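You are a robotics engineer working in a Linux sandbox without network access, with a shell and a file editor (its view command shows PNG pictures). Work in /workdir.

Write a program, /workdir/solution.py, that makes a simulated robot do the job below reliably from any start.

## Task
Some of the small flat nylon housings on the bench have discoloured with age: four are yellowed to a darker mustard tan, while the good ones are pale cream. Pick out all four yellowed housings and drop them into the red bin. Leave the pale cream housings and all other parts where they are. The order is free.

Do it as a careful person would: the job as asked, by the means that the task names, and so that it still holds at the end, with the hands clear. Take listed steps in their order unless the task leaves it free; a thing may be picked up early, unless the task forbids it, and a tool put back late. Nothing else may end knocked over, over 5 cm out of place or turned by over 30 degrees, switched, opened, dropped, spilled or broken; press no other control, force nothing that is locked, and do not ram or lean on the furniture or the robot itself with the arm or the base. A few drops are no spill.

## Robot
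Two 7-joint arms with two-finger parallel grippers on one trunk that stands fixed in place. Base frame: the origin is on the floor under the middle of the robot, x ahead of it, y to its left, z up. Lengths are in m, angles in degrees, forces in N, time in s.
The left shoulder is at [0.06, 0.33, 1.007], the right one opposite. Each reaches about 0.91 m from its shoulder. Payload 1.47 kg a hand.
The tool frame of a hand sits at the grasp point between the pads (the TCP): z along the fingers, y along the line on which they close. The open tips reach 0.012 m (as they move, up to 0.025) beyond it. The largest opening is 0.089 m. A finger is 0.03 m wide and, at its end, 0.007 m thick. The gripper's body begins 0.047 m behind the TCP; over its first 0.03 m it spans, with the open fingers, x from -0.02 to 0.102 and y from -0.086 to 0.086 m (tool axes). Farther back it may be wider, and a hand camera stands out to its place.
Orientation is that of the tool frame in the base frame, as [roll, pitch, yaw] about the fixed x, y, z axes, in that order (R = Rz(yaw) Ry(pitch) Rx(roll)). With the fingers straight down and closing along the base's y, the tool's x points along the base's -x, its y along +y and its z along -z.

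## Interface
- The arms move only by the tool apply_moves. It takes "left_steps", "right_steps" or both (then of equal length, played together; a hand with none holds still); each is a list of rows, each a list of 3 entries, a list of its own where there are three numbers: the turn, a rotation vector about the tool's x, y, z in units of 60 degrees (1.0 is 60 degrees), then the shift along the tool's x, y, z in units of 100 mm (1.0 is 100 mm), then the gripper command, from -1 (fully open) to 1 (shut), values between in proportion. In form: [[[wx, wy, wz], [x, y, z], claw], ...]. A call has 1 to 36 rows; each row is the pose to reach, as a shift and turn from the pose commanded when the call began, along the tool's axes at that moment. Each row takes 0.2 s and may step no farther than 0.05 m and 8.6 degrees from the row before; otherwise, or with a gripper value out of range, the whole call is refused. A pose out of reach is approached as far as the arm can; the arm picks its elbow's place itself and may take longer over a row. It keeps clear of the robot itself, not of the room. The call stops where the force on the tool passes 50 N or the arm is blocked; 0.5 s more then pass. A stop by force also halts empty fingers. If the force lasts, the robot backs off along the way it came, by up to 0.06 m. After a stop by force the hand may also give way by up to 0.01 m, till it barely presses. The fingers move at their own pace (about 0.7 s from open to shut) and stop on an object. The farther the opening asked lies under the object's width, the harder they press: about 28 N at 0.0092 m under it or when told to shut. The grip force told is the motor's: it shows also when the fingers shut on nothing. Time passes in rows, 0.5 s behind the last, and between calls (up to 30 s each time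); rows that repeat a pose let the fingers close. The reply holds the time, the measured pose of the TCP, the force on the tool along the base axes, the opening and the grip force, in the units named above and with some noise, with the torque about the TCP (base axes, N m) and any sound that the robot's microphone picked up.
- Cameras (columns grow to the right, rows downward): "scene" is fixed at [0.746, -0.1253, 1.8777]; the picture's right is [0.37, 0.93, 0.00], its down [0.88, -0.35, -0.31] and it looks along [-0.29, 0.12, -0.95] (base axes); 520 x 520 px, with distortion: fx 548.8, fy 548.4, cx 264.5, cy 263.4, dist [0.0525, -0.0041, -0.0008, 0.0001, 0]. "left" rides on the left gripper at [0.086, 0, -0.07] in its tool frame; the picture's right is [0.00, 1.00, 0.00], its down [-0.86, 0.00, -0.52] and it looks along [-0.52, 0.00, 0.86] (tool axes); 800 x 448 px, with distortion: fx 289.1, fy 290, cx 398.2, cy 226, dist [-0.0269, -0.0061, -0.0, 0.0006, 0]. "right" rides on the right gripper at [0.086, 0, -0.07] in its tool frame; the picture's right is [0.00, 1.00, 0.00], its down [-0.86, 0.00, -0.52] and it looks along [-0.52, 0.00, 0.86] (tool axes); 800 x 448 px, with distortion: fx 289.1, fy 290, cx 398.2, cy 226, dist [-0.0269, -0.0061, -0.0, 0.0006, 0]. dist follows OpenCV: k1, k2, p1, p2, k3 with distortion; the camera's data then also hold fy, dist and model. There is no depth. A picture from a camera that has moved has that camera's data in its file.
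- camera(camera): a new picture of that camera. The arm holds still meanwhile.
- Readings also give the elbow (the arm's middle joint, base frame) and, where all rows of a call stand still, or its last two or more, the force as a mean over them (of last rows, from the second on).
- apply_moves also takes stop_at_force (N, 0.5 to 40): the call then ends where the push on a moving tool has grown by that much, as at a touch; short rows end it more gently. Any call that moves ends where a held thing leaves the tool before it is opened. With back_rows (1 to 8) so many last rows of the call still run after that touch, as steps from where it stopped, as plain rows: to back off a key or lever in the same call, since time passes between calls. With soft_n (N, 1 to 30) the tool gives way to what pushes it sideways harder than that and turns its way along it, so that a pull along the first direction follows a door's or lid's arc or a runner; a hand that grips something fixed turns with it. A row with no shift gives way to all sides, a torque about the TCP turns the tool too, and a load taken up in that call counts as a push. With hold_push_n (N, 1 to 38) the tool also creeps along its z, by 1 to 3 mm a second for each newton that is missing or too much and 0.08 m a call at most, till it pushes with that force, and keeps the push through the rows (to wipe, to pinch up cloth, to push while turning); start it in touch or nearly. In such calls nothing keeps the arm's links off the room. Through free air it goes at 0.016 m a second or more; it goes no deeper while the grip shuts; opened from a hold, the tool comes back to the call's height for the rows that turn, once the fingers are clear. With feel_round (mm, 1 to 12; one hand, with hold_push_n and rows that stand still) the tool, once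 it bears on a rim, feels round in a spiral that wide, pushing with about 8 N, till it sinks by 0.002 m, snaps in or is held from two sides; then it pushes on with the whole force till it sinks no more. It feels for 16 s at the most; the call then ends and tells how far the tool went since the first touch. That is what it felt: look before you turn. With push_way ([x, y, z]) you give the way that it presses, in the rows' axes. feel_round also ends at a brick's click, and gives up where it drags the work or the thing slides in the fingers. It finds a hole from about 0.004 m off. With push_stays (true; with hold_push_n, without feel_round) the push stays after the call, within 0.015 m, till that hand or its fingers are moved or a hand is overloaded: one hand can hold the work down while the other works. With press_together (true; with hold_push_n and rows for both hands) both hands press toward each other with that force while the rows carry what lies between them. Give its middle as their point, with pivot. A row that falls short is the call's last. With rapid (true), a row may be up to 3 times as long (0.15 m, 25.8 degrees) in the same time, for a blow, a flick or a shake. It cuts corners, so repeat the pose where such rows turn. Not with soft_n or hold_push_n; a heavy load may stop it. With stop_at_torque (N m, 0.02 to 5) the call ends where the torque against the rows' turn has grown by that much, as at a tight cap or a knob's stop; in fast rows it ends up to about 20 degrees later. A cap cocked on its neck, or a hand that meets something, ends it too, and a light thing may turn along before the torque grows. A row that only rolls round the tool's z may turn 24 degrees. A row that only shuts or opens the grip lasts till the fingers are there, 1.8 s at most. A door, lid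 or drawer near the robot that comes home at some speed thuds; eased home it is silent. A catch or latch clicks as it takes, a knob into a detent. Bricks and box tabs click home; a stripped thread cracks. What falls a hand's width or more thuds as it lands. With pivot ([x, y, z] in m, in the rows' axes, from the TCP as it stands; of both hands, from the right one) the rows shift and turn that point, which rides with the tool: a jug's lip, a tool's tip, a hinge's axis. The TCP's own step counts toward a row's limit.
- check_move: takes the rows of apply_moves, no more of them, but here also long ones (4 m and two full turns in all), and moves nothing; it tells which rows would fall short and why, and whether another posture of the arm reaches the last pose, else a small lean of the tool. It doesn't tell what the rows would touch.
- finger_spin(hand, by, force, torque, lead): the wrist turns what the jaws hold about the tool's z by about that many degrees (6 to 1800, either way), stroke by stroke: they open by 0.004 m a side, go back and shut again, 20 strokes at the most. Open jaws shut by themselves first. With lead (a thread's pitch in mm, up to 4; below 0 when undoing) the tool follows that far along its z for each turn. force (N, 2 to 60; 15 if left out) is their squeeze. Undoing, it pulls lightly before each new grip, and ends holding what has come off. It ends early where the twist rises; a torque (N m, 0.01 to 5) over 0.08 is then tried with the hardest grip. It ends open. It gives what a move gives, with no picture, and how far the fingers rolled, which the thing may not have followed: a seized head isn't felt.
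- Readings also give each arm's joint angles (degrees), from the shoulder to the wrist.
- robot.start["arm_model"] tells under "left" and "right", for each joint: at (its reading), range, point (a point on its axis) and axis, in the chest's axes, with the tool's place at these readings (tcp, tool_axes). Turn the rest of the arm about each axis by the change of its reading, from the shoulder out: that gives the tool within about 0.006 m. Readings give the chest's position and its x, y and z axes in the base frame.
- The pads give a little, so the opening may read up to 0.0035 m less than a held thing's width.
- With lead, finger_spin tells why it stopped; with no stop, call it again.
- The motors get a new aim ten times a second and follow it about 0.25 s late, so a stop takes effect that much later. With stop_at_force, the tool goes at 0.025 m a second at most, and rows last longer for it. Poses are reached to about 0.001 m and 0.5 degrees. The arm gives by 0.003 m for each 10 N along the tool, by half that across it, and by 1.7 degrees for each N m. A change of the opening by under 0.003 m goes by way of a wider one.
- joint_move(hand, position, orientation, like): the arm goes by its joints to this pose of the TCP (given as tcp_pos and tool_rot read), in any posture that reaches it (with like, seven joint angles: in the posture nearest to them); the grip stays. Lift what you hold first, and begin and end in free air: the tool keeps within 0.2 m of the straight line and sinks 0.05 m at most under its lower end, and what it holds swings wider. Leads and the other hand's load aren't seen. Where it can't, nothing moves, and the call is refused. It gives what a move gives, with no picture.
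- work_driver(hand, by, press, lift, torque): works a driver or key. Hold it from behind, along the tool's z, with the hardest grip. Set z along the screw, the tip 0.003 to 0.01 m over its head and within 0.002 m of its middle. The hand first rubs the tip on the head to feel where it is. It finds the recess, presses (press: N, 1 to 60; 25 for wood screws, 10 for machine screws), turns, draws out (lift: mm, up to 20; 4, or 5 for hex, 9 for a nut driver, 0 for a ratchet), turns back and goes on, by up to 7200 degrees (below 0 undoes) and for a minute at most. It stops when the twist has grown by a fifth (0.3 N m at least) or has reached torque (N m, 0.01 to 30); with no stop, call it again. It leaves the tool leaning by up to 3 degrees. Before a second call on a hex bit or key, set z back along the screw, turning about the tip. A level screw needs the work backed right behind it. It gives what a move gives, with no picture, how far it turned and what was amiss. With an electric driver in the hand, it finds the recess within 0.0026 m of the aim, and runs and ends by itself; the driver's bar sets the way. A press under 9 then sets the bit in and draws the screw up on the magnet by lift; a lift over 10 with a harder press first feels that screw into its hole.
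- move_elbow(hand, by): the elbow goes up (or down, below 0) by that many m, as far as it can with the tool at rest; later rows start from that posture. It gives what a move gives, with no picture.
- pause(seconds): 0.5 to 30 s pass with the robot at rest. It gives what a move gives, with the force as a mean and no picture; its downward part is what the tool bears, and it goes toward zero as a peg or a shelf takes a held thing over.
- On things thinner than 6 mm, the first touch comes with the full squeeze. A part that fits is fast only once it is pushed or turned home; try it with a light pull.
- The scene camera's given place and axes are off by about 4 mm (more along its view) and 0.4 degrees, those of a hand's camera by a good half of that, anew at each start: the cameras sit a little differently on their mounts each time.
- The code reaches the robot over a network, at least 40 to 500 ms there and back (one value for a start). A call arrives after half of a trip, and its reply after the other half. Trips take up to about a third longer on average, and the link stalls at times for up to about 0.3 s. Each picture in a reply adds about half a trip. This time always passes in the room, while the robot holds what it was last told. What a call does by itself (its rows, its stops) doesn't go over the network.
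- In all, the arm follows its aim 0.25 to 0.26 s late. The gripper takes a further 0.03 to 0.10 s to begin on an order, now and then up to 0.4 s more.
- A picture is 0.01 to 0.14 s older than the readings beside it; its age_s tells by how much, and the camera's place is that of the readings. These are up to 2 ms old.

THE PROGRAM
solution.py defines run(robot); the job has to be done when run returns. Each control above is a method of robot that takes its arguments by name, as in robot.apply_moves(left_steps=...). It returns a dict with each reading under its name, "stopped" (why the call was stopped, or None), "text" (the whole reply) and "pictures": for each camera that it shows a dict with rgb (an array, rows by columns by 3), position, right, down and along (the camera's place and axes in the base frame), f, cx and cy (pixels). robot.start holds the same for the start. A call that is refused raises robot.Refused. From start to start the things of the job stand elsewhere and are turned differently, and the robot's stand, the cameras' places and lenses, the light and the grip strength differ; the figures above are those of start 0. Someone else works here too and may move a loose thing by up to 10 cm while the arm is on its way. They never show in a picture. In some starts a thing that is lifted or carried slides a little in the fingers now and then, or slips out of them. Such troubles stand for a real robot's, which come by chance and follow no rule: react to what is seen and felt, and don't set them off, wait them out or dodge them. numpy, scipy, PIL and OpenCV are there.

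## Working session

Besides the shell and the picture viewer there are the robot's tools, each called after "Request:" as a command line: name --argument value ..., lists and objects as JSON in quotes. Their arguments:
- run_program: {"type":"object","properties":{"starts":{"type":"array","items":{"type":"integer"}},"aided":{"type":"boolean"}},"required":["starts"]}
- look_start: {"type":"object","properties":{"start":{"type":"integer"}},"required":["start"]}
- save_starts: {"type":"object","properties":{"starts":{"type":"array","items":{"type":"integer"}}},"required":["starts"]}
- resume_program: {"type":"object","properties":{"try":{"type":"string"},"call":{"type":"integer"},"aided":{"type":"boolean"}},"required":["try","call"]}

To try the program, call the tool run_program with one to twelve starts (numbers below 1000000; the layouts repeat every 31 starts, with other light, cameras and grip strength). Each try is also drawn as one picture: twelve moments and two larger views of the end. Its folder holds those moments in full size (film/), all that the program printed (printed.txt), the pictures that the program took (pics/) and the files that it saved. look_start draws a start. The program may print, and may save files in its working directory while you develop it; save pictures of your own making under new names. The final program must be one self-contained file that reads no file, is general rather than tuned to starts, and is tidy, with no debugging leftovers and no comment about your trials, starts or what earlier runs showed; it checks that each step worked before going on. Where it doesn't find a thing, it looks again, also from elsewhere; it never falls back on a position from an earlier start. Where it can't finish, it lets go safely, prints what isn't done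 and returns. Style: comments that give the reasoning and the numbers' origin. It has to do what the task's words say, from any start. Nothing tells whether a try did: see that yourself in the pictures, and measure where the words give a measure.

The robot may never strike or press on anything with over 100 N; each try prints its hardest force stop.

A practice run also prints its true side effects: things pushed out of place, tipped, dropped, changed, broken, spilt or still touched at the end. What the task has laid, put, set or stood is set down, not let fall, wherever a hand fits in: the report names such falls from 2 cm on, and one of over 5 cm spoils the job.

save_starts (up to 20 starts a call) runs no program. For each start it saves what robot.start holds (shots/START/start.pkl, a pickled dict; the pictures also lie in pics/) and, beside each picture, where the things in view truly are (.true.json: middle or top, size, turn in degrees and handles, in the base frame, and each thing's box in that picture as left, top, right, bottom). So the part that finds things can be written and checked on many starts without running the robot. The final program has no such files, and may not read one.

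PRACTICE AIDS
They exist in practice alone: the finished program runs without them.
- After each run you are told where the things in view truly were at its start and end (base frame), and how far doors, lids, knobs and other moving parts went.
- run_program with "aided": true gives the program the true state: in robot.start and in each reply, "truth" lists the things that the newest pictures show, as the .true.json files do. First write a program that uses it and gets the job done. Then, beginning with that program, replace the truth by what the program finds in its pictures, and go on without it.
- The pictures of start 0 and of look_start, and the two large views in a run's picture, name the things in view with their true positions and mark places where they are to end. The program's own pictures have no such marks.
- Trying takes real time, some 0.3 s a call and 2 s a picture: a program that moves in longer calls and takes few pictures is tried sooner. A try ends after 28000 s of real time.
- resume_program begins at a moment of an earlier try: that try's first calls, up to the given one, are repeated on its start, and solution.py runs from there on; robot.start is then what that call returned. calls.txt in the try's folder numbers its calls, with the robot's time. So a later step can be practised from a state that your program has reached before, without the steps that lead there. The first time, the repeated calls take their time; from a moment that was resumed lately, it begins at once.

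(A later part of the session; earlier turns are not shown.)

```bash
cd /workdir; cat dev/p1_head.py dev/p2_vision.py
```

```text
"""Pick the four yellowed nylon housings off the bench and drop them into the red bin.

Pictures are laid flat onto the bench, where a housing is a yellowish patch of known outline
and the bin a red box of known size. Each housing is looked at again from just above before it
is gripped, and the bin before the hand goes into it, since things may be moved meanwhile.
Units are metres and radians in the base frame, unless a name or a comment says otherwise.
"""
from collections import namedtuple
from itertools import product

import cv2
import numpy as np
from scipy.spatial.transform import Rotation

# ---------------------------------------------------------------- the workplace
BENCH = 0.86                    # height of the bench top; felt for anew before every grip
AREA = ((0.28, 0.92), (-0.60, 0.66))    # x and y range of the bench that the arms can work
WANTED = 4

# A housing is a plate of 36 x 39 x 8 mm with two feet and a tab. This is half of its outline
# in mm, taken from a close picture; the first axis runs across the 36 mm.
THICKNESS = 0.008
HALF_OUTLINE = [(0, -12), (6, -12), (7, -19), (13, -19), (12.5, -11.5), (17, -11.5), (18, 1.5),
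                (16, 4), (15, 17), (13, 19), (4.5, 19), (4.5, 20.5), (0, 20.5)]
OUTLINE = np.array(HALF_OUTLINE + [(-a, b) for a, b in HALF_OUTLINE[::-1]])
# Two housings side by side are at least 34 mm apart: nearer sightings are of the same one.
SAME_PLACE = 0.026

# "Tan" is log(red and green over blue), less that of the bench around, which cancels exposure
# and colour cast. Pale nylon measures up to 0.24 and yellowed nylon 0.32 to 0.41. Glare adds
# white and can only lower it: one high reading proves a housing yellowed, a low one nothing.
TAN_YELLOWED = 0.285

# The bin is an open box of 130 x 190 x 80 mm, a little narrower at its foot, whose front wall
# is half as high as the others. Its first axis runs across, the second from front to back.
BIN_HALF = np.array([0.065, 0.095])
BIN_FOOT_HALF = np.array([0.061, 0.088])
BIN_HEIGHT = 0.08
BIN_FRONT_HEIGHT = 0.042
RIM = BENCH + BIN_HEIGHT

Housing = namedtuple("Housing", "xy yaw tan match")
Bin = namedtuple("Bin", "xy yaw match")


def turn(angle):
    """The matrix that turns a point of the plane by this angle."""
    c, s = np.cos(angle), np.sin(angle)
    return np.array([[c, -s], [s, c]])


def wrap(angle):
    return (angle + np.pi) % (2 * np.pi) - np.pi


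def distance(a, b):
    return float(np.linalg.norm(np.subtract(a, b)))


# ---------------------------------------------------------------- seeing
class Plan:
    """A picture laid flat onto a level plane. Rows run along x, columns along y."""

    def __init__(self, picture, x_range, y_range, height, cell):
        self.origin, self.cell = np.array([x_range[0], y_range[0]]), cell
        x, y = np.meshgrid(np.arange(x_range[0], x_range[1] + cell / 2, cell),
                           np.arange(y_range[0], y_range[1] + cell / 2, cell), indexing="ij")
        rays = np.stack([x, y, np.full_like(x, height)], -1) - picture["position"]
        depth = np.maximum(rays @ picture["along"], 1e-3)
        a, b = rays @ picture["right"] / depth, rays @ picture["down"] / depth
        r2 = a * a + b * b
        k1, k2, p1, p2, k3 = picture["dist"]
        radial = 1 + r2 * (k1 + r2 * (k2 + r2 * k3))
        u = picture["cx"] + picture["f"] * (a * radial + 2 * p1 * a * b + p2 * (r2 + 2 * a * a))
        v = picture["cy"] + picture["fy"] * (b * radial + 2 * p2 * a * b + p1 * (r2 + 2 * b * b))
        rows, columns = picture["rgb"].shape[:2]
        # Beyond 60 degrees off the axis (r2 = 3) the lens formula folds back on itself.
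        self.inside = (r2 < 3) & (u > 2) & (u < columns - 3) & (v > 2) & (v < rows - 3)
        u, v = (np.where(self.inside, w, -9).astype(np.float32) for w in (u, v))
        self.rgb = cv2.remap(picture["rgb"].astype(np.float32), u, v, cv2.INTER_LINEAR)
        red, green, blue = np.log(self.rgb + 1).transpose(2, 0, 1)
        self.tan = (red + green) / 2 - blue
        self.redness = red - green
        # The black fingers tell nothing of what lies behind them, nor does burnt-out glare.
        level = np.median(self.rgb[self.inside]) if self.inside.any() else 0
        self.lit = self.inside & (self.rgb.max(-1) > 0.38 * level)
        self.burnt = self.rgb.max(-1) > 252

    @classmethod
    def around(cls, picture, xy, half, height, cell):
        return cls(picture, xy[0] + np.array([-half, half]), xy[1] + np.array([-half, half]),
                   height, cell)

    def place(self, row, column):
        return self.origin + self.cell * np.array([row, column])

    def red(self, cast):
        """The bin's plastic: far more red than green, and green like blue (unlike orange)."""
        redness, green_over_blue = self.redness - cast[0], self.tan - self.redness / 2 - cast[1]
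        return (self.inside & (redness > 0.28) & (green_over_blue < 0.45 * redness)
                & (self.rgb[..., 0] > 30))

    def cast(self):
        """Red over green and green over blue of the grey that fills most of the plan."""
        grey = self.lit & (np.abs(self.redness) < 0.3)
        if not grey.any():
            return 0.0, 0.0
        return np.median(self.redness[grey]), np.median((self.tan - self.redness / 2)[grey])


def grow(mask, cells):
    return cv2.dilate(mask.astype(np.uint8), np.ones((2 * cells + 1,) * 2, np.uint8)) > 0


def draw(polygons, shape):
    """Fill polygons, given as (row, column) points, into a new mask, to 1/16 of a cell."""
    mask = np.zeros(shape, np.uint8)
    for polygon in polygons:
        cv2.fillPoly(mask, [np.round(polygon[:, ::-1] * 16).astype(np.int32)], 1, shift=4)
    return mask


# The outline is matched within a disc of 30 mm radius, in cells of 1 mm, at every 4 degrees:
# the housing's corners lie at 24 mm, and a neighbour rarely comes nearer than 33 mm.
DISC_RADIUS, SHIFT, PATCH_RADIUS = 30, 6, 45
DISC = np.hypot(*(np.indices((2 * DISC_RADIUS + 1,) * 2) - DISC_RADIUS)) <= DISC_RADIUS
DISC &= np.indices(DISC.shape).sum(0) % 2 == 0      # every other cell is enough
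RING = np.hypot(*(np.indices((2 * PATCH_RADIUS + 1,) * 2) - PATCH_RADIUS)) > DISC_RADIUS
YAWS = np.radians(np.arange(0, 360, 4))
STENCILS = np.dstack([
    cv2.resize(draw([(OUTLINE @ turn(yaw).T + DISC_RADIUS) * 4 + 1.5], (4 * len(DISC),) * 2)
               .astype(np.float32), DISC.shape, interpolation=cv2.INTER_AREA) for yaw in YAWS])
SHIFTS = np.array(list(product(range(-SHIFT, SHIFT + 1), repeat=2)))
# For each shift, the cells of the flattened patch that lie under the disc.
UNDER_DISC = (SHIFTS[:, None] + np.argwhere(DISC) - DISC_RADIUS + PATCH_RADIUS) @ (len(RING), 1)


def fit_housing(picture, xy, cast):
    """Fit the outline to the yellowish patch near xy; None if too little of it shows."""
    plan = Plan.around(picture, xy, PATCH_RADIUS / 1000, BENCH + THICKNESS, 0.001)
    known = ~grow(~plan.lit | plan.burnt | plan.red(cast), 2)
    if (known & RING).sum() < 500:
        return None
    tan = plan.tan - np.median(plan.tan[known & RING])

    # Seen aslant, the sides show too, on the camera's side of the top face and less tan than it;
    # and from afar a pixel covers more of the housing, which blurs it.
    sight = picture["position"] - np.append(xy, BENCH + THICKNESS)
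    foot = (1000 * THICKNESS * sight[:2] / sight[2]).clip(-8, 8)
    sides = np.maximum(*(np.roll(STENCILS, (part * foot).round().astype(int), (0, 1))
                         for part in (0.5, 1)))
    blur = 0.5 + 700 * np.linalg.norm(sight) / picture["f"]
    stencils = cv2.GaussianBlur(np.maximum(STENCILS, 0.7 * sides), (0, 0), blur)[DISC]

    # Correlation over the known cells, for all shifts (rows) and turns (columns) at once.
    # Clipping keeps a part that is paled by glare from counting much less than the rest.
    middle = slice(PATCH_RADIUS - 12, PATCH_RADIUS + 13)
    top = max(0.1, 0.75 * np.percentile(tan[middle, middle], 70))
    weight = known.astype(np.float32).take(UNDER_DISC)
    value = (known * tan.clip(-0.03, top)).astype(np.float32).take(UNDER_DISC)
    count = weight.sum(1, keepdims=True) + 1e-6
    value -= weight * (value.sum(1, keepdims=True) / count)
    shown = weight @ stencils
    spread = np.maximum(weight @ stencils ** 2 - shown ** 2 / count, 1e-6)
    match = value @ stencils / np.sqrt(spread * (value ** 2).sum(1, keepdims=True) + 1e-9)
    match[(shown < 0.8 * stencils.sum(0)) | (count < 0.7 * DISC.sum())] = 0
    shift, best = np.unravel_index(match.argmax(), match.shape)
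    core = UNDER_DISC[shift][(stencils[:, best] > 0.9) & (weight[shift] > 0)]
    if match[shift, best] <= 0 or not len(core):
        return None
    return Housing(xy + SHIFTS[shift] / 1000, YAWS[best], float(np.median(tan.take(core))),
                   float(match[shift, best]))


def find_housings(picture, least_match=0.86):
    """All housings, pale or yellowed, that this picture shows on the bench."""
    plan = Plan(picture, *AREA, BENCH + THICKNESS, 0.003)
    cast = plan.cast()
    known = plan.lit & ~plan.burnt & ~grow(plan.red(cast), 1)
    if not known.any():
        return []
    # The bench's own tint changes with the lamps: take it as the median over 0.11 m.
    tan = np.where(known, plan.tan - np.median(plan.tan[known]), 0)
    bench = (cv2.medianBlur((128 + 250 * tan).clip(0, 255).astype(np.uint8), 37) - 128.0) / 250
    tan = np.where(known, tan - bench, 0).astype(np.float32)
    patch = cv2.GaussianBlur(tan.clip(-0.05, 0.4), (0, 0), 3)
    # A housing is yellowish all over its middle (21 mm) and has plain ground about it (81 mm);
    # asking for that spares fitting the outline to the whole heap of other parts.
    filled = cv2.blur((tan > 0.06).astype(np.float32), (7, 7)) > 0.85
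    apart = cv2.blur((known & (np.abs(tan) < 0.06)).astype(np.float32), (27, 27)) > 0.35
    peaks = filled & apart & (patch == cv2.dilate(patch, np.ones((11, 11), np.uint8)))
    found = []
    for row, column in np.argwhere(peaks):
        housing = fit_housing(picture, plan.place(row, column), cast)
        # Brass, wood and sponge are far more tan (0.5 and up) than any nylon.
        if housing and housing.match >= least_match and housing.tan < 0.48:
            found.append(housing)
    return merge(found)


def merge(sightings):
    """One entry for each housing: the best fit's place, with the highest tan seen there."""
    merged = []
    for housing in sorted(sightings, key=lambda h: -h.match):
        for i, other in enumerate(merged):
            if distance(housing.xy, other.xy) < SAME_PLACE:
                merged[i] = other._replace(tan=max(other.tan, housing.tan))
                break
        else:
            merged.append(housing)
    return merged


def bin_walls():
    """Floor, sides, back and low front of the bin as quadrangles in its own axes."""
    def corner(across, along, height):
        half = BIN_FOOT_HALF + (BIN_HALF - BIN_FOOT_HALF) * height / BIN_HEIGHT
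        return (across * half[0], along * half[1], height)

    ring = [(-1, -1), (1, -1), (1, 1), (-1, 1)]
    heights = [BIN_FRONT_HEIGHT] + 3 * [BIN_HEIGHT]
    return np.array([[corner(*c, 0) for c in ring]]
                    + [[corner(*a, 0), corner(*b, 0), corner(*b, h), corner(*a, h)]
                       for a, b, h in zip(ring, ring[1:] + ring[:1], heights)])


BIN_WALLS = bin_walls()


def find_bin(pictures):
    """The bin's place and turn: where its walls cover the most red in all these pictures."""
    views = []
    for picture in pictures:
        wide = Plan(picture, *AREA, RIM, 0.004)
        count, _, stats, centres = cv2.connectedComponentsWithStats(
            wide.red(wide.cast()).astype(np.uint8))
        areas = stats[1:, cv2.CC_STAT_AREA] * wide.cell ** 2
        # The red parts in the heap are under 30 square cm; the bin's opening is 250.
        if count > 1 and areas.max() > 0.006:
            views.append((areas.max(), wide.place(*centres[1 + areas.argmax()][::-1]),
                          picture, wide.cast()))
    if not views:
        return None
    guess = max(views, key=lambda view: view[0])[1]
    evidence = []
    for _, _, picture, cast in views:
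        plan = Plan.around(picture, guess, 0.22, RIM, 0.002)
        red = plan.red(cast)
        # Something else may hide the bin, so what isn't red speaks only half as loudly.
        # A camera's error grows with its distance, so the near ones count for more.
        votes = np.where(red, 1, np.where(plan.lit, -0.5, 0))
        votes /= distance(picture["position"], (*guess, RIM))
        evidence.append((plan, picture["position"], votes.astype(np.float32)))

    def cover(pose):
        total = 0
        for plan, eye, votes in evidence:
            corners = BIN_WALLS[..., :2] @ turn(pose[2]).T + pose[:2]
            scale = (eye[2] - RIM) / (eye[2] - BENCH - BIN_WALLS[..., 2:])
            cells = (eye[:2] + (corners - eye[:2]) * scale - plan.origin) / plan.cell
            total += float(votes.ravel() @ draw(cells, votes.shape).ravel())
        return total

    def climb(pose, steps):
        best = cover(pose)
        for step in steps:
            # A turn of ten times the step moves the bin's ends as far as the step does.
            moves = np.vstack([np.diag([step, step, 10 * step]), -np.diag([step, step, 10 * step])])
            while True:
                scores = [cover(pose + move) for move in moves]
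                if max(scores) <= best:
                    break
                best, pose = max(scores), pose + moves[np.argmax(scores)]
        return best, pose

    _, pose = max((climb(np.append(guess, yaw), (0.02, 0.008))
                   for yaw in np.radians(np.arange(0, 180, 45))), key=lambda fit: fit[0])
    best, pose = max((climb(pose + (0, 0, yaw), (0.008, 0.003, 0.001)) for yaw in (0, np.pi)),
                     key=lambda fit: fit[0])
    return Bin(pose[:2], pose[2], best / sum(votes.clip(0).sum() for _, _, votes in evidence))


def count_in_bin(picture, bin_):
    """How many housings lie in the bin, by a picture from above its middle."""
    plan = Plan.around(picture, bin_.xy, 0.12, BENCH + THICKNESS, 0.001)
    local = np.abs((np.indices(plan.tan.shape).transpose(1, 2, 0) * plan.cell - 0.12) @ turn(bin_.yaw))
    floor = (local < BIN_FOOT_HALF - 0.002).all(-1)
    # Nylon is more green than blue. The bin is not, whether it looks red or, in glare, pink.
    cast = Plan(picture, *AREA, BENCH, 0.006).cast()
    nylon = (plan.tan - plan.redness / 2 - cast[1] > 0.11) & (plan.redness - cast[0] < 0.4)
    # Lay outlines over it one by one. Housings may overlap, so a part that is covered already
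    # costs nothing, while bare floor under an outline counts against it.
    votes = np.where(nylon & floor, 1, np.where(plan.burnt, 0, -1)).astype(np.float32)
    stencils = [np.ascontiguousarray(STENCILS[..., i]) for i in range(0, len(YAWS), 3)]
    count = 0
    while count < WANTED:
        gain, (column, row), stencil = max(
            ((*cv2.minMaxLoc(cv2.matchTemplate(votes, s, cv2.TM_CCORR))[1::2], s) for s in stencils),
            key=lambda fit: fit[0])
        if gain < 0.2 * stencil.sum():
            break
        under = votes[row:row + len(stencil), column:column + len(stencil)]
        under[grow(stencil > 0.3, 2) & (under > 0)] = 0
        count += 1
    return count
```

```bash
cd /workdir; cat dev/p3_plan.py dev/p4_job.py; cat dev/build.sh dev/p9_log.py
```

```text
# ---------------------------------------------------------------- the hands
SHOULDER = {"left": np.array([0.06, 0.33, 1.007]), "right": np.array([0.06, -0.33, 1.007])}
FULL_OPENING = 0.089
CAMERA_ON_HAND = np.array([0.086, 0, -0.07])
# Sideways moves are made at this height of the TCP or above: the tips then pass 25 mm over the
# bin, the tallest thing where the hands work.
TRAVEL = RIM + 0.05
# The last joint ends 5 degrees either side of where the camera points at the shoulder.
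SPIN_LIMIT = np.radians(150)


class Pose(namedtuple("Pose", "position heading lean")):
    """A tool pose. heading is the way the camera's side faces; lean is a level vector that
    gives the way and the angle by which the fingers swing out from pointing straight down."""

    @classmethod
    def tilted(cls, position, heading, tilt=0.0):
        """Swung toward the camera's side by tilt, which keeps the two fingers level."""
        return cls(np.array(position, float), heading, tilt * turn(heading)[:, 0])

    @classmethod
    def from_reading(cls, position, angles):
        axes = Rotation.from_euler("xyz", angles, degrees=True).as_matrix()
        swing = np.arccos(np.clip(-axes[2, 2], -1, 1))
        lean = axes[:2, 2] / np.sinc(swing / np.pi)
        upright = Rotation.from_rotvec([-lean[1], lean[0], 0]).apply(axes[:, 0])
        return cls(np.array(position), np.arctan2(upright[1], upright[0]), lean)

    @property
    def axes(self):
        c, s = np.cos(self.heading), np.sin(self.heading)
        swing = Rotation.from_rotvec([self.lean[1], -self.lean[0], 0]).as_matrix()
        return swing @ np.array([[c, s, 0], [s, -c, 0], [0, 0, -1]])

    def moved(self, shift):
        return self._replace(position=self.position + shift)

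    def drawn_back(self, height):
        """Moved along the fingers till the TCP is at this height."""
        along = self.axes[:, 2]
        return self.moved(along * (height - self.position[2]) / along[2])


def bearing(hand, position):
    """The direction in which this point lies from the hand's shoulder."""
    x, y = position[:2] - SHOULDER[hand][:2]
    return np.arctan2(y, x)


def spin(hand, pose):
    """The heading counted from straight outward; the last joint turns by about this much."""
    return wrap(pose.heading - bearing(hand, pose.position))


def in_reach(hand, pose):
    """By arm_model the wrist lies 0.247 m behind the TCP and 0.076 m off the tool's axis, and
    upper arm and forearm span 0.649 m; 13 mm are kept back so the elbow stays a little bent."""
    along = pose.axes[:, 2]
    arm = pose.position - 0.247 * along - SHOULDER[hand]
    span = np.hypot(arm @ along, np.linalg.norm(np.cross(arm, along)) - 0.076)
    return span < 0.636 and abs(spin(hand, pose)) < SPIN_LIMIT


def tip_length(opening):
    """How far the tips stand beyond the TCP. They swing on links of 55 mm: 12 mm fully open,
    23 mm at an opening of 50 mm, 25 mm shut, as touching the bench with them bears out."""
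    return np.sqrt(0.055 ** 2 - (opening / 2 - 0.009) ** 2) - 0.030


def box_edges(x_range, y_range, z):
    """Points about 8 mm apart round a rectangle that lies square to the tool's axis."""
    xs, ys = (np.linspace(a, b, int((b - a) / 0.008) + 2) for a, b in (x_range, y_range))
    return [(x, y, z) for x in xs for y in y_range] + [(x, y, z) for x in x_range for y in ys]


def hand_shape(opening):
    """Points on the outside of fingers, body and camera, in tool axes."""
    points = []
    for back in np.arange(0, 0.101, 0.01):
        # A finger is 7 mm thick at its end and its links stand out by 42 mm at their widest.
        half = opening / 2 + np.interp(back, (0.012, 0.035, 0.05, 0.08), (0.007, 0.018, 0.033, 0.042))
        wide = np.interp(back, (0.04, 0.07), (0.015, 0.02))
        points += box_edges((-wide, wide), (-half, half), tip_length(opening) - back)
    for back in np.arange(0.047, 0.14, 0.012):
        wide = np.interp(back, (0.047, 0.077, 0.11), (0.02, 0.03, 0.045))
        points += box_edges((-wide, wide), (-0.055, 0.055), -back)
        points += box_edges((0.055, 0.102), (-0.025, 0.025), -back)
    return np.array(points)


def bin_clearance(bin_, pose, shape):
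    """The least distance from the hand to the bin's walls, all taken as of full height.
    Their thickness is 4 mm at the sides and, with lip and ledge, 14 mm at the ends."""
    points = pose.position + shape @ pose.axes.T
    local = np.abs((points[:, :2] - bin_.xy) @ turn(bin_.yaw))
    outside = np.linalg.norm((local - BIN_HALF).clip(0), axis=1)
    inside = (BIN_HALF - (0.004, 0.014) - local).min(1).clip(0)
    return np.hypot(outside + inside, (points[:, 2] - RIM).clip(0)).min()


def finger_clearance(xy, heading, opening, neighbours):
    """The least distance from where the two tips come down to the other housings."""
    least = 1.0
    for other in neighbours:
        corners = (other.xy + OUTLINE / 1000 @ turn(other.yaw).T - xy) @ turn(heading)
        gap = np.abs(np.abs(corners) - (0, opening / 2 + 0.0035)) - (0.015, 0.0035)
        least = min(least, np.linalg.norm(gap.clip(0), axis=1).min())
    return least


# way names the hand and the housing's side, by which one grasp is told from another.
Grasp = namedtuple("Grasp", "hand pose opening way")


def plan_grasp(housing, bin_, neighbours, poses, penalties):
    """The best way to take a housing with either hand; None if there is none.

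    Best is straight down and square to its sides. A tilt gains reach or room beside the bin,
    but grips with the pads' corners. Askew, the closing jaws turn the housing into line.
    """
    options = []
    for hand, side, skew, tilt in product(SHOULDER, range(4), (0, -12, 12, -24, 24),
                                          (0, 8, -8, 16, -16, 24, -24, 32)):
        heading = housing.yaw + np.radians(90 + 90 * side + skew)
        swing = wrap(heading - bearing(hand, housing.xy))
        # The right hand is preferred because it reaches into the bin upright.
        cost = (abs(skew) / 12 + abs(tilt) / 10 + 0.3 * (side % 2) + 1.0 * (hand == "left")
                + 0.15 * abs(swing - spin(hand, poses[hand])) + penalties.get((hand, side), 0))
        options.append((cost, hand, side, skew, np.radians(tilt), heading))

    best_cost, best = np.inf, None
    for cost, hand, side, skew, tilt, heading in sorted(options):
        if cost >= best_cost:
            break
        # 10 mm to spare on either side covers a hand camera's error some three times over.
        opening = np.ptp(OUTLINE @ turn(heading - housing.yaw)[:, 1]) / 1000 + 0.020
        pose = Pose.tilted((*housing.xy, BENCH), heading, tilt)
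        # Put the lowest edge of the tips on the bench, and the part of the pads that comes
        # low enough to grip (all of them upright, the low corner when tilted) at the middle.
        lowest = pose.axes @ (-0.015 * np.sign(tilt), 0, tip_length(opening))
        gripping = pose.axes @ (-np.clip(0.03 * tilt, -0.011, 0.011), 0, tip_length(opening))
        pose = pose.moved(-np.append(gripping[:2], lowest[2]))
        if not (in_reach(hand, pose) and in_reach(hand, pose.drawn_back(TRAVEL))):
            continue
        shape = hand_shape(opening)
        room = min(bin_clearance(bin_, pose.drawn_back(height), shape)
                   for height in np.linspace(pose.position[2], TRAVEL, 5))
        if room < 0.005:
            continue
        beside = finger_clearance(housing.xy, heading, opening, neighbours)
        cost += 200 * max(0, 0.015 - room) + 400 * max(0, 0.009 - beside)
        if cost < best_cost:
            best_cost, best = cost, Grasp(hand, pose, opening, (hand, side))
    return best


# Four places in the bin, in its axes, where housings come to lie side by side.
BIN_SPOTS = np.array(list(product((-0.021, 0.021), (-0.023, 0.023))))
RELEASE_OPENING = 0.050
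Drop = namedtuple("Drop", "pose spot")


def plan_drop(hand, bin_, present, used_spots):
    """The pose deep in the bin at which to let go; None if this hand can't get there."""
    tip = tip_length(0.036)
    held = box_edges((-0.024, 0.024), (-0.02, 0.02), tip)
    shape = np.vstack([hand_shape(RELEASE_OPENING), held])
    options = []
    for spot, step, tilt in product(range(len(BIN_SPOTS)), range(16), range(0, 61, 10)):
        heading = bin_.yaw + step * np.pi / 8
        swing = wrap(heading - bearing(hand, bin_.xy))
        cost = tilt / 15 + 0.3 * abs(swing - spin(hand, present)) + 3 * used_spots.count(spot)
        options.append((cost, spot, heading, np.radians(tilt)))

    best_cost, best = np.inf, None
    for cost, spot, heading, tilt in sorted(options):
        if cost >= best_cost:
            break
        pose = Pose.tilted((*(bin_.xy + turn(bin_.yaw) @ BIN_SPOTS[spot]), BENCH), heading, tilt)
        pose = pose.moved(-tip * pose.axes[:, 2])
        if not in_reach(hand, pose.moved((0, 0, TRAVEL - pose.position[2]))):
            continue
        # Sink from the rim as far as 10 mm of room are left. The tips stay 25 mm over the
        # bench: above the bin's floor and two housings on it.
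        deepest = None
        for height in np.arange(BIN_HEIGHT + 0.015, 0.024, -0.01):
            lower = pose.moved((0, 0, height))
            if not in_reach(hand, lower) or bin_clearance(bin_, lower, shape) < 0.01:
                break
            deepest, fall = lower, height - 0.025
        if deepest is not None and cost + 50 * fall < best_cost:
            best_cost, best = cost + 50 * fall, Drop(deepest, spot)
    return best


# ---------------------------------------------------------------- moving
class Arms:
    """Moves the hands by poses in the base frame and keeps the latest readings."""

    def __init__(self, robot):
        self.robot, self.readings = robot, robot.start
        self.opening = {hand: FULL_OPENING for hand in SHOULDER}

    def pose(self, hand):
        return Pose.from_reading(self.readings[hand + "_tcp_pos"], self.readings[hand + "_tool_rot"])

    def poses(self):
        return {hand: self.pose(hand) for hand in SHOULDER}

    def holds(self, hand):
        """Told to shut, the jaws stay apart only on something. A housing gives 30 mm (on its
        narrow part) to 47 mm (from corner to corner)."""
        return self.opening[hand] == 0 and 0.026 < self.readings[hand + "_grip_width"] < 0.05

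    def play(self, hand, rows, **options):
        claw = 1 - 2 * self.opening[hand] / FULL_OPENING
        steps = [[list(np.degrees(swing) / 60), list(shift / 0.1), claw] for swing, shift in rows]
        self.readings = self.robot.apply_moves(**{hand + "_steps": steps}, **options)
        return self.readings["stopped"] is None

    def grip(self, hand, opening):
        """Set the jaws; five still rows cover their 0.7 s of travel and a late start."""
        self.opening[hand] = opening
        self.play(hand, [(np.zeros(3), np.zeros(3))] * 5)

    def move(self, hand, target, feeling=False):
        """Go straight to the pose; False if the move was stopped on the way. When feeling, it
        goes slowly and stops at 4 N, which is eight times the force sensor's noise."""
        start = self.pose(hand)
        # Turn the way round that keeps the last joint off its end; the right one counts backward.
        joint = np.radians(self.readings[hand + "_joint angles"][-1]) * (1 if hand == "left" else -1)
        swing = (bearing(hand, target.position) + spin(hand, target)
                 - bearing(hand, start.position) - joint - wrap(spin(hand, start) - joint))
        shift, lean = target.position - start.position, target.lean - start.lean
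        # Rows may be 50 mm and 8.6 degrees long.
        count = int(max(np.linalg.norm(shift) / (0.005 if feeling else 0.04),
                        (abs(swing) + np.linalg.norm(lean)) / np.radians(8))) + 1
        path = [Pose(start.position + t * shift, start.heading + t * swing, start.lean + t * lean)
                for t in np.arange(1, count + 1) / count]
        # A call takes 36 rows, and is kept under half a turn so that each turn is unambiguous.
        length = 36 if abs(swing) < 2 else 18
        for first in range(0, count, length):
            back = start.axes.T
            rows = [(Rotation.from_matrix(back @ pose.axes).as_rotvec(),
                     back @ (pose.position - start.position)) for pose in path[first:first + length]]
            if not self.play(hand, rows, **({"stop_at_force": 4} if feeling else {})):
                return False
            start = path[first + len(rows) - 1]
        return True

    def arrive(self, hand, target):
        """Move, and correct once if the readings differ from the aim; True when it is there."""
        for _ in range(2):
            if not self.move(hand, target):
                return False
            now = self.pose(hand)
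            if (distance(now.position, target.position) < 0.003
                    and distance(now.axes, target.axes) < 0.04):
                return True
        return False

    def rise(self, hand):
        """Draw the fingers back along themselves to the height for travel."""
        pose = self.pose(hand)
        return pose.position[2] > TRAVEL - 0.005 or self.move(hand, pose.drawn_back(TRAVEL))

    def park(self, hand):
        """Beside the shoulder, out of the other arm's way and of the scene camera's view."""
        place = SHOULDER[hand] * (1, 1.6, 1) + (0.28, 0, 0.1)
        if distance(self.pose(hand).position, place) > 0.02:
            self.rise(hand)
            kept = np.clip(spin(hand, self.pose(hand)), -2.3, 2.3)
            self.move(hand, Pose.tilted(place, bearing(hand, place) + kept))

    def travel(self, hand, target):
        """Clear the way, then go to a pose at or above the height for travel."""
        self.park("left" if hand == "right" else "right")
        return self.rise(hand) and self.arrive(hand, target)


# ---------------------------------------------------------------- the job
MOST_STEPS = 30     # four picks are needed; the rest is for slips, misses and searches
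SEARCH_ROUNDS = 3


class Job:
    def __init__(self, robot):
        self.robot, self.arms = robot, Arms(robot)
        self.housings = []      # as last seen on the bench
        self.bin = None
        self.in_bin = 0         # as last counted
        self.used_spots = []    # one entry for each housing let go in the bin
        self.strip_middle = None
        self.scene_shift = np.zeros(3)

    # -- looking
    def picture(self, camera):
        picture = self.robot.camera(camera=camera)["pictures"][camera]
        return self.aligned(picture) if camera == "scene" else picture

    def aligned(self, scene):
        return dict(scene, position=scene["position"] + self.scene_shift)

    def note(self, sightings):
        """Take in new sightings. They replace the old places, but not a higher tan."""
        self.housings = merge(sightings + [old._replace(match=0) for old in self.housings])
        if self.strip_middle is None and self.housings:
            self.strip_middle = np.median([h.xy for h in self.housings], axis=0)

    def note_bin(self, pictures):
        found = find_bin(pictures)
        if found and found.match > 0.75:
            self.bin = found
            return True
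        return False

    def first_look(self):
        """Use the start's pictures. The scene camera, 1 m away, errs by up to 2 cm on the bench,
        so it is shifted to agree with the hands' cameras on the housings that both see."""
        pictures = self.robot.start["pictures"]
        near = merge(find_housings(pictures["left"]) + find_housings(pictures["right"]))
        far = find_housings(pictures["scene"])
        gaps = [a.xy - b.xy for a in near for b in far if distance(a.xy, b.xy) < 0.03]
        if len(gaps) >= 3:
            self.scene_shift[:2] = np.median(gaps, axis=0)
        self.note(near + [h._replace(xy=h.xy + self.scene_shift[:2]) for h in far])
        self.note_bin([pictures["left"], pictures["right"], self.aligned(pictures["scene"])])

    def yellowed(self):
        return [h for h in self.housings if h.tan > TAN_YELLOWED]

    def forget(self, housing):
        self.housings = self.others(housing)

    def others(self, housing):
        return [h for h in self.housings if distance(h.xy, housing.xy) > SAME_PLACE]

    def overview(self):
        """With both arms out of the way, look at the whole bench from the scene camera."""
        for hand in SHOULDER:
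            self.arms.park(hand)
        scene = self.picture("scene")
        self.note(find_housings(scene))
        self.note_bin([scene])

    def search(self, round_):
        """Count the bin anew, then look along the bench from the hands. Their places and turns
        change with each round, so that glare and the bin hide other parts of it each time."""
        if self.bin:
            self.count("right")
        x, swing = ((0.5, -1.2), (0.56, 1.2), (0.53, 0))[round_ % 3]
        for hand, y in (("right", -0.42), ("right", -0.1), ("left", 0.15), ("left", 0.42)):
            if self.bin and (self.yellowed() or self.in_bin == WANTED):
                return
            place = np.array([x, y, BENCH + 0.24])
            self.arms.travel(hand, Pose.tilted(place, bearing(hand, place) + swing, 0.25))
            picture = self.picture(hand)
            self.note(find_housings(picture))
            if self.bin is None:
                self.note_bin([picture])

    def inspect(self, hand, expected):
        """From above its expected place, find a housing that now proves to be yellowed. If glare
        pales it, step to where the lamps aren't mirrored in it. It may have been moved by 10 cm."""
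        above = self.arms.pose(hand)
        inward = turn(bearing(hand, above.position) + np.pi)
        for step in ((0, 0), (0.05, 0.1), (0.05, -0.1), (0.13, 0)):
            if any(step):
                aside = above.moved((*(inward @ step), 0.01))
                if not (in_reach(hand, aside) and self.arms.arrive(hand, aside)):
                    continue
            picture = self.picture(hand)
            seen = find_housings(picture)
            self.note(seen)
            proven = [h for h in seen if h.tan > TAN_YELLOWED and distance(h.xy, expected.xy) < 0.13]
            there = [h for h in seen if distance(h.xy, expected.xy) < SAME_PLACE]
            if proven:
                nearest = min(proven, key=lambda h: distance(h.xy, expected.xy))
                if nearest in there or not there:
                    if not there:
                        self.forget(expected)
                    self.note_bin([picture, self.picture("scene")])
                    return nearest
        self.forget(expected)
        return None

    # -- picking
    def pick(self, housing):
        """Take this housing and lift it. Gives the hand that holds it, or None."""
        arms, penalties, inspected_by = self.arms, {}, None
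        for _ in range(8):
            grasp = plan_grasp(housing, self.bin, self.others(housing), arms.poses(), penalties)
            if grasp is None:
                print(f"No way to grip the housing at {housing.xy.round(3)}.")
                break
            hand, above = grasp.hand, grasp.pose.drawn_back(TRAVEL)
            fresh = inspected_by == hand
            arms.opening[hand] = grasp.opening if fresh else FULL_OPENING
            if not arms.travel(hand, above):
                penalties[grasp.way] = penalties.get(grasp.way, 0) + 3
            elif not fresh:
                expected, housing = housing, self.inspect(hand, housing)
                if housing is None:
                    return None
                # After a move of more than 3 cm, it is looked at again from above its new place.
                inspected_by = hand if distance(housing.xy, expected.xy) < 0.03 else None
                continue
            elif self.take(grasp, housing):
                self.forget(housing)
                return hand
            else:
                penalties[grasp.way] = penalties.get(grasp.way, 0) + 1.5
            inspected_by = None
        self.forget(housing)
        return None

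    def take(self, grasp, housing):
        """From above: feel for the bench, shut on the housing and lift it."""
        arms, hand = self.arms, grasp.hand
        bench_level = grasp.pose.position[2]
        touched = not arms.move(hand, grasp.pose.drawn_back(bench_level - 0.008), feeling=True)
        level = arms.pose(hand).position[2]
        # A touch half a housing too high is on a housing or another part, not on the bench.
        if touched and level < bench_level + THICKNESS / 2:
            # The tips reach farther as they shut; they are to end 1 mm over the bench.
            lift = tip_length(0.036) - tip_length(grasp.opening) + 0.001
            arms.move(hand, grasp.pose.drawn_back(level + lift))
            near = [h for h in find_housings(self.picture(hand))
                    if distance(h.xy, housing.xy) < SAME_PLACE]
            if all(distance(h.xy, housing.xy) < 0.009 for h in near):
                arms.grip(hand, 0)
                if arms.holds(hand):
                    arms.rise(hand)
                if arms.holds(hand):
                    return True
                arms.grip(hand, grasp.opening)
        arms.rise(hand)
        return False

    # -- delivering
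    def deliver(self, hand):
        """Carry what the hand holds into the bin and let go. Whatever happens on the way, the
        hand ends empty and it is noted where the housing went."""
        arms, checked = self.arms, False
        for _ in range(8):
            drop = plan_drop(hand, self.bin, arms.pose(hand), self.used_spots)
            if drop is None:
                break
            above = drop.pose.moved((0, 0, TRAVEL - drop.pose.position[2]))
            arrived = arms.travel(hand, above)
            if not arms.holds(hand):
                break
            if not arrived:
                checked = False
            elif not checked:
                before = self.bin
                checked = (self.note_bin([self.picture(hand), self.picture("scene")])
                           and distance(before.xy, self.bin.xy) < 0.02)
            else:
                arms.move(hand, drop.pose, feeling=True)
                # Stopped well short, the hand is on the rim: the bin isn't where it was seen.
                if arms.pose(hand).position[2] < drop.pose.position[2] + 0.015:
                    arms.grip(hand, RELEASE_OPENING)
                    self.used_spots.append(drop.spot)
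                arms.move(hand, above)
                if not arms.holds(hand):
                    break
                checked = False
        if arms.holds(hand):
            self.set_down(hand)
        arms.grip(hand, FULL_OPENING)
        if distance(arms.pose(hand).position[:2], self.bin.xy) < 0.16:
            self.count(hand)
        else:
            self.note(find_housings(self.picture(hand)))

    def count(self, hand):
        """Look straight down into the bin, count what is in it, and note what lies around."""
        arms = self.arms
        heading = bearing(hand, self.bin.xy) if hand == "left" else arms.pose(hand).heading
        for tilt in np.radians((20, 35, 50)):
            pose = Pose.tilted((*self.bin.xy, TRAVEL + 0.02), heading, tilt)
            pose = pose.moved(-(pose.axes @ CAMERA_ON_HAND) * (1, 1, 0))
            if in_reach(hand, pose):
                arms.travel(hand, pose)
                break
        picture = self.picture(hand)
        if self.note_bin([picture]):
            self.in_bin = count_in_bin(picture, self.bin)
        self.note(find_housings(picture))

    def set_down(self, hand):
        """Lay the held housing on a free place amid the others, near the right arm, which
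        reaches the bin wherever it stands."""
        arms = self.arms
        middle = self.strip_middle
        places = [middle + step for step in product((-0.05, 0, 0.05), np.arange(-0.2, 0.21, 0.04))]

        def merit(xy):
            room = min([distance(xy, h.xy) for h in self.housings] + [distance(xy, self.bin.xy) - 0.13])
            return min(room, 0.08) - 0.05 * distance(xy, SHOULDER["right"][:2])

        for xy in sorted(places, key=merit, reverse=True):
            pose = Pose.tilted((*xy, TRAVEL), bearing(hand, xy))
            if in_reach(hand, pose) and arms.travel(hand, pose):
                arms.move(hand, pose.drawn_back(BENCH + 0.015), feeling=True)
                # Off the bench by a hair, the opening fingers don't scrape on it.
                arms.move(hand, arms.pose(hand).moved((0, 0, 0.001)))
                arms.grip(hand, RELEASE_OPENING)
                arms.rise(hand)
                return

    # -- the whole
    def run(self):
        self.first_look()
        rounds = 0
        for _ in range(MOST_STEPS):
            if self.bin and self.yellowed():
                # From right to left, so that the arms take turns only once.
                hand = self.pick(min(self.yellowed(), key=lambda h: h.xy[1]))
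                if hand:
                    self.deliver(hand)
                continue
            self.overview()
            if self.bin and self.yellowed():
                continue
            if self.in_bin == WANTED or rounds == SEARCH_ROUNDS:
                break
            self.search(rounds)
            rounds += 1
        for hand in SHOULDER:
            self.arms.park(hand)
        if self.bin is None:
            print("Not done: the red bin was not found.")
        elif self.in_bin < WANTED or self.yellowed():
            print(f"Not done: {self.in_bin} of {WANTED} yellowed housings are seen in the bin "
                  f"and {len(self.yellowed())} on the bench.")
        else:
            print(f"Done: {WANTED} yellowed housings are in the bin and none is left on the bench.")


def run(robot):
    Job(robot).run()
cd /workdir; cat dev/p1_head.py dev/p2_vision.py dev/p3_plan.py dev/p4_job.py > dev/clean.py
if [ "$1" = clean ]; then cp dev/clean.py solution.py; else cat dev/clean.py dev/p9_log.py $2 > solution.py; fi
python3 -c "import ast;ast.parse(open('solution.py').read())"


# ======== development logging only
import sys as _sys, pickle as _pickle
_run = run
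def _fmt(v):
    if isinstance(v, Housing): return f"H({v.xy[0]:.3f},{v.xy[1]:.3f} {np.degrees(v.yaw):.0f} tan{v.tan:.2f} m{v.match:.2f})"
    if isinstance(v, Bin): return f"Bin({v.xy[0]:.3f},{v.xy[1]:.3f} {np.degrees(v.yaw):.0f} m{v.match:.2f})"
    if isinstance(v, Pose): return f"P({v.position.round(3)} h{np.degrees(wrap(v.heading)):.0f} t{np.degrees(v.lean @ turn(v.heading)[:,0]):.0f})"
    if isinstance(v, (list, tuple)): return "[" + " ".join(_fmt(x) for x in v) + "]"
    if isinstance(v, float): return f"{v:.3f}"
    return str(v)
def _wrapf(name):
    f = globals()[name]
    def g(*a, **k):
        r = f(*a, **k); _log(name, _fmt(r)); return r
    globals()[name] = g
_lines = []
def _log(*a): _lines.append(" ".join(str(x) for x in a))
for _n in ("find_housings", "find_bin", "plan_grasp", "plan_drop", "count_in_bin"): _wrapf(_n)
class _Rob:
    def __init__(s, r): s.r = r; s.start = r.start; s.Refused = r.Refused; s.n = 0; s.shots = []; s.last = r.start
    def camera(s, camera):
        o = s.r.camera(camera=camera); s.n += 1
        p = dict(o["pictures"][camera]); p["rgb"] = cv2.imencode(".png", p["rgb"])[1]
        s.shots.append(dict(n=s.n, cam=camera, pic=p, truth=o.get("truth"), by=_sys._getframe(2).f_code.co_name, state={k: v for k, v in s.last.items() if k not in ("pictures", "truth", "text")}))
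        _log(s.n, "camera", camera, s.shots[-1]["by"], f"#{len(s.shots)-1}"); return o
    def apply_moves(s, **k):
        o = s.last = s.r.apply_moves(**k); s.n += 1
        h = "left" if "left_steps" in k else "right"
        f = _sys._getframe(2); names = []
        while f and len(names) < 4: names.append(f.f_code.co_name); f = f.f_back
        extra = [l for l in o["text"].split("\n") if any(w in l.lower() for w in ("sound", "thud", "short", "heard", "click"))]
        _log(s.n, f"t{o['time']}", "/".join(names[::-1]), h, len(k[h + "_steps"]), _fmt(Pose.from_reading(o[h + "_tcp_pos"], o[h + "_tool_rot"])), "w", o[h + "_grip_width"], "q7", o[h + "_joint angles"][-1], "ez", o[h + "_elbow"][2], (o["stopped"] or "")[:90], extra or "")
        return o
    def __getattr__(s, n): return getattr(s.r, n)
def run(robot):
    r = _Rob(robot)
    try: _run(r)
    finally:
        open("log.txt", "w").write("\n".join(_lines) + "\n"); _pickle.dump(r.shots, open("shots.pkl", "wb"))
```

```bash
cd /workdir; ls; ls runs 2>/dev/null | head -30; cat dev/events.py dev/brief.sh dev/show.py dev/common.py dev/t4.py
```

```text
dev
pics
runs
shots
solution.py
start0
003_start0
004_start0
005_start0
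005_start25
006_start12
006_start21
006_start27
006_start3
006_start6
006_start9
import sys,re,pickle,numpy as np
for run in sys.argv[1:]:
    L=open(f'/workdir/runs/{run}/log.txt').read().split('\n'); ev=[]
    for l in L:
        m=re.match(r'(\d+) t([\d.]+) (\S+) (\w+) \d+ P\(\[\s*(\S+)\s+(\S+)\s+(\S+?)\s*\].*? w (\S+) q7 (\S+) ez (\S+) ?(.*)',l)
        if m:
            n,t,fn,h,x,y,z,w,q,ez,rest=m.groups()
            if 'held thing' in rest: ev.append(f'SLIP@{n}({x},{y},{z})')
            elif 'changed by' in rest and 'take' in fn: ev.append(f'{h[0]}T{z[1:]}')
            elif 'stopped' in rest or 'short' in rest: ev.append(f'STOP@{n}:{fn.split("/")[-2]}:{z}:{rest[:70]}')
            if fn.endswith('take/grip'): ev.append(f'w{float(w)*1000:.0f}')
            if 'set_down/grip' in fn: ev.append('SETDOWN')
            if abs(float(q))>168: ev.append(f'q7={q}@{n}')
            if float(ez)<1.02: ev.append(f'ez={ez}@{n}')
        elif l.startswith('count_in_bin'): ev.append('C'+l.split()[1]+' |')
        elif ' camera ' in l and 'scene' not in l and ' inspect' in l: ev.append('i')
        elif ' camera ' in l and ' search' in l: ev.append('S')
        elif l.endswith(' None') and l.startswith('plan'): ev.append(l)
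    print(run[4:],' '.join(ev)[:600])
# compact log
sed -e 's/stopped in row [0-9]* ([a-z]* hand): the force on the tool changed.*/TOUCH/; s/stopped in row [0-9]* ([a-z]* hand): the held thing left.*/SLIP/; s/ q7 [-0-9.]* ez [0-9.]*//; s/find_housings/FH/; s/0\.\([0-9]\)/.\1/g' runs/$1/log.txt | cut -c1-${2:-200}
import sys,pickle,cv2,numpy as np
ims=[]
for a in sys.argv[1:]:
    run,ids=a.split(':'); S=pickle.load(open(f'runs/{run}/shots.pkl','rb'))
    for i in ids.split(','):
        s=S[int(i)]; im=cv2.imdecode(s['pic']['rgb'],1)[...,::-1]
        c=np.zeros((291,520,3),np.uint8); k=min(520/im.shape[1],291/im.shape[0]); im=cv2.resize(im,None,fx=k,fy=k,interpolation=cv2.INTER_AREA); c[:im.shape[0],:im.shape[1]]=im[:291,:520]
        cv2.putText(c,f"{run[4:]} #{i} {s['by']}",(4,14),0,.5,(0,255,255),1); ims.append(c)
while len(ims)%3: ims.append(ims[0]*0)
cv2.imwrite('dev/a.png',np.vstack([np.hstack(ims[k:k+3]) for k in range(0,len(ims),3)]))
import sys,time,glob,os; sys.path.insert(0,'/workdir/dev')
from geo import truth,pickle,scatter,yb
exec(open('/workdir/dev/p1_head.py').read()+open('/workdir/dev/p2_vision.py').read()+open('/workdir/dev/p3_plan.py').read())
def load(run):
    S=pickle.load(open(f'/workdir/runs/{run}/shots.pkl','rb'))
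    for s in S: s['pic']['rgb']=cv2.imdecode(s['pic']['rgb'],1)
    return S
np.set_printoptions(suppress=True,precision=3,linewidth=170)
from common import *
runs=sys.argv[1:]; R=[]; FP=[]
for run in runs:
    S=load(run); E=[]
    for i,s in enumerate(S):
        if s['cam']=='scene' and s['by']!='overview': continue
        if s['by']=='deliver' and s['state'][s['cam']+'_grip_width']<.06: continue
        T=[t for t in s['truth'] if 'nylon housing' in t['name']]
        pale=[dict(name='pale',centre=(*h[:2],.864),yaw=-90) for h in truth(int(run.split('start')[1]))[0][4:]]
        T=T+pale
        F=find_housings(s['pic'],.6); hit=set()
        for h in F:
            d=[distance(h.xy,t['centre'][:2]) for t in T]; k=int(np.argmin(d)); t=T[k]
            if d[k]<.025:
                hit.add(k); rng=distance(s['pic']['position'],t['centre']); e=h.xy-t['centre'][:2]
                tgt=s['cam']!='scene' and distance(s['state'][s['cam']+'_tcp_pos'][:2],t['centre'][:2])<.05
                R.append((t['name'][0]=='y',{'inspect':1,'take':2}.get(s['by'],0) if tgt else 0,rng,d[k],abs((np.degrees(h.yaw)-t['yaw']+45)%90-45),h.match,h.tan))
                if tgt and s['by']=='inspect':
                    P=Pose.from_reading(s['state'][s['cam']+'_tcp_pos'],s['state'][s['cam']+'_tool_rot']); E.append(s['cam'][0]+str((1000*e@turn(P.heading)).round().astype(int)))
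                    if h.match<.88 or R[-1][4]>8: print('   weak',run,i,np.array(R[-1][2:]))
                if t['name'][0]=='p' and h.tan>.245 and h.match>.8: print('   pale high',run,i,np.array(R[-1][2:]))
            elif h.tan>.26 and h.match>.8: FP.append((run,i,h.xy.round(3),round(h.match,2),round(h.tan,2)))
    print(run,' '.join(E[:9]))
R=np.array(R)
for k,n in enumerate(('other','inspect','take')):
  for y in (1,0):
    m=(R[:,1]==k)&(R[:,0]==y)
    if m.any(): print(n,'yel',y,m.sum(),'match',np.percentile(R[m,5],[0,5,25,50,95]),'pos',np.percentile(R[m,3]*1000,[50,95,100]).round(1),'yaw',np.percentile(R[m,4],[50,95,100]),'tan',np.percentile(R[m,6],[0,5,50,95,100]))
print(FP)
```

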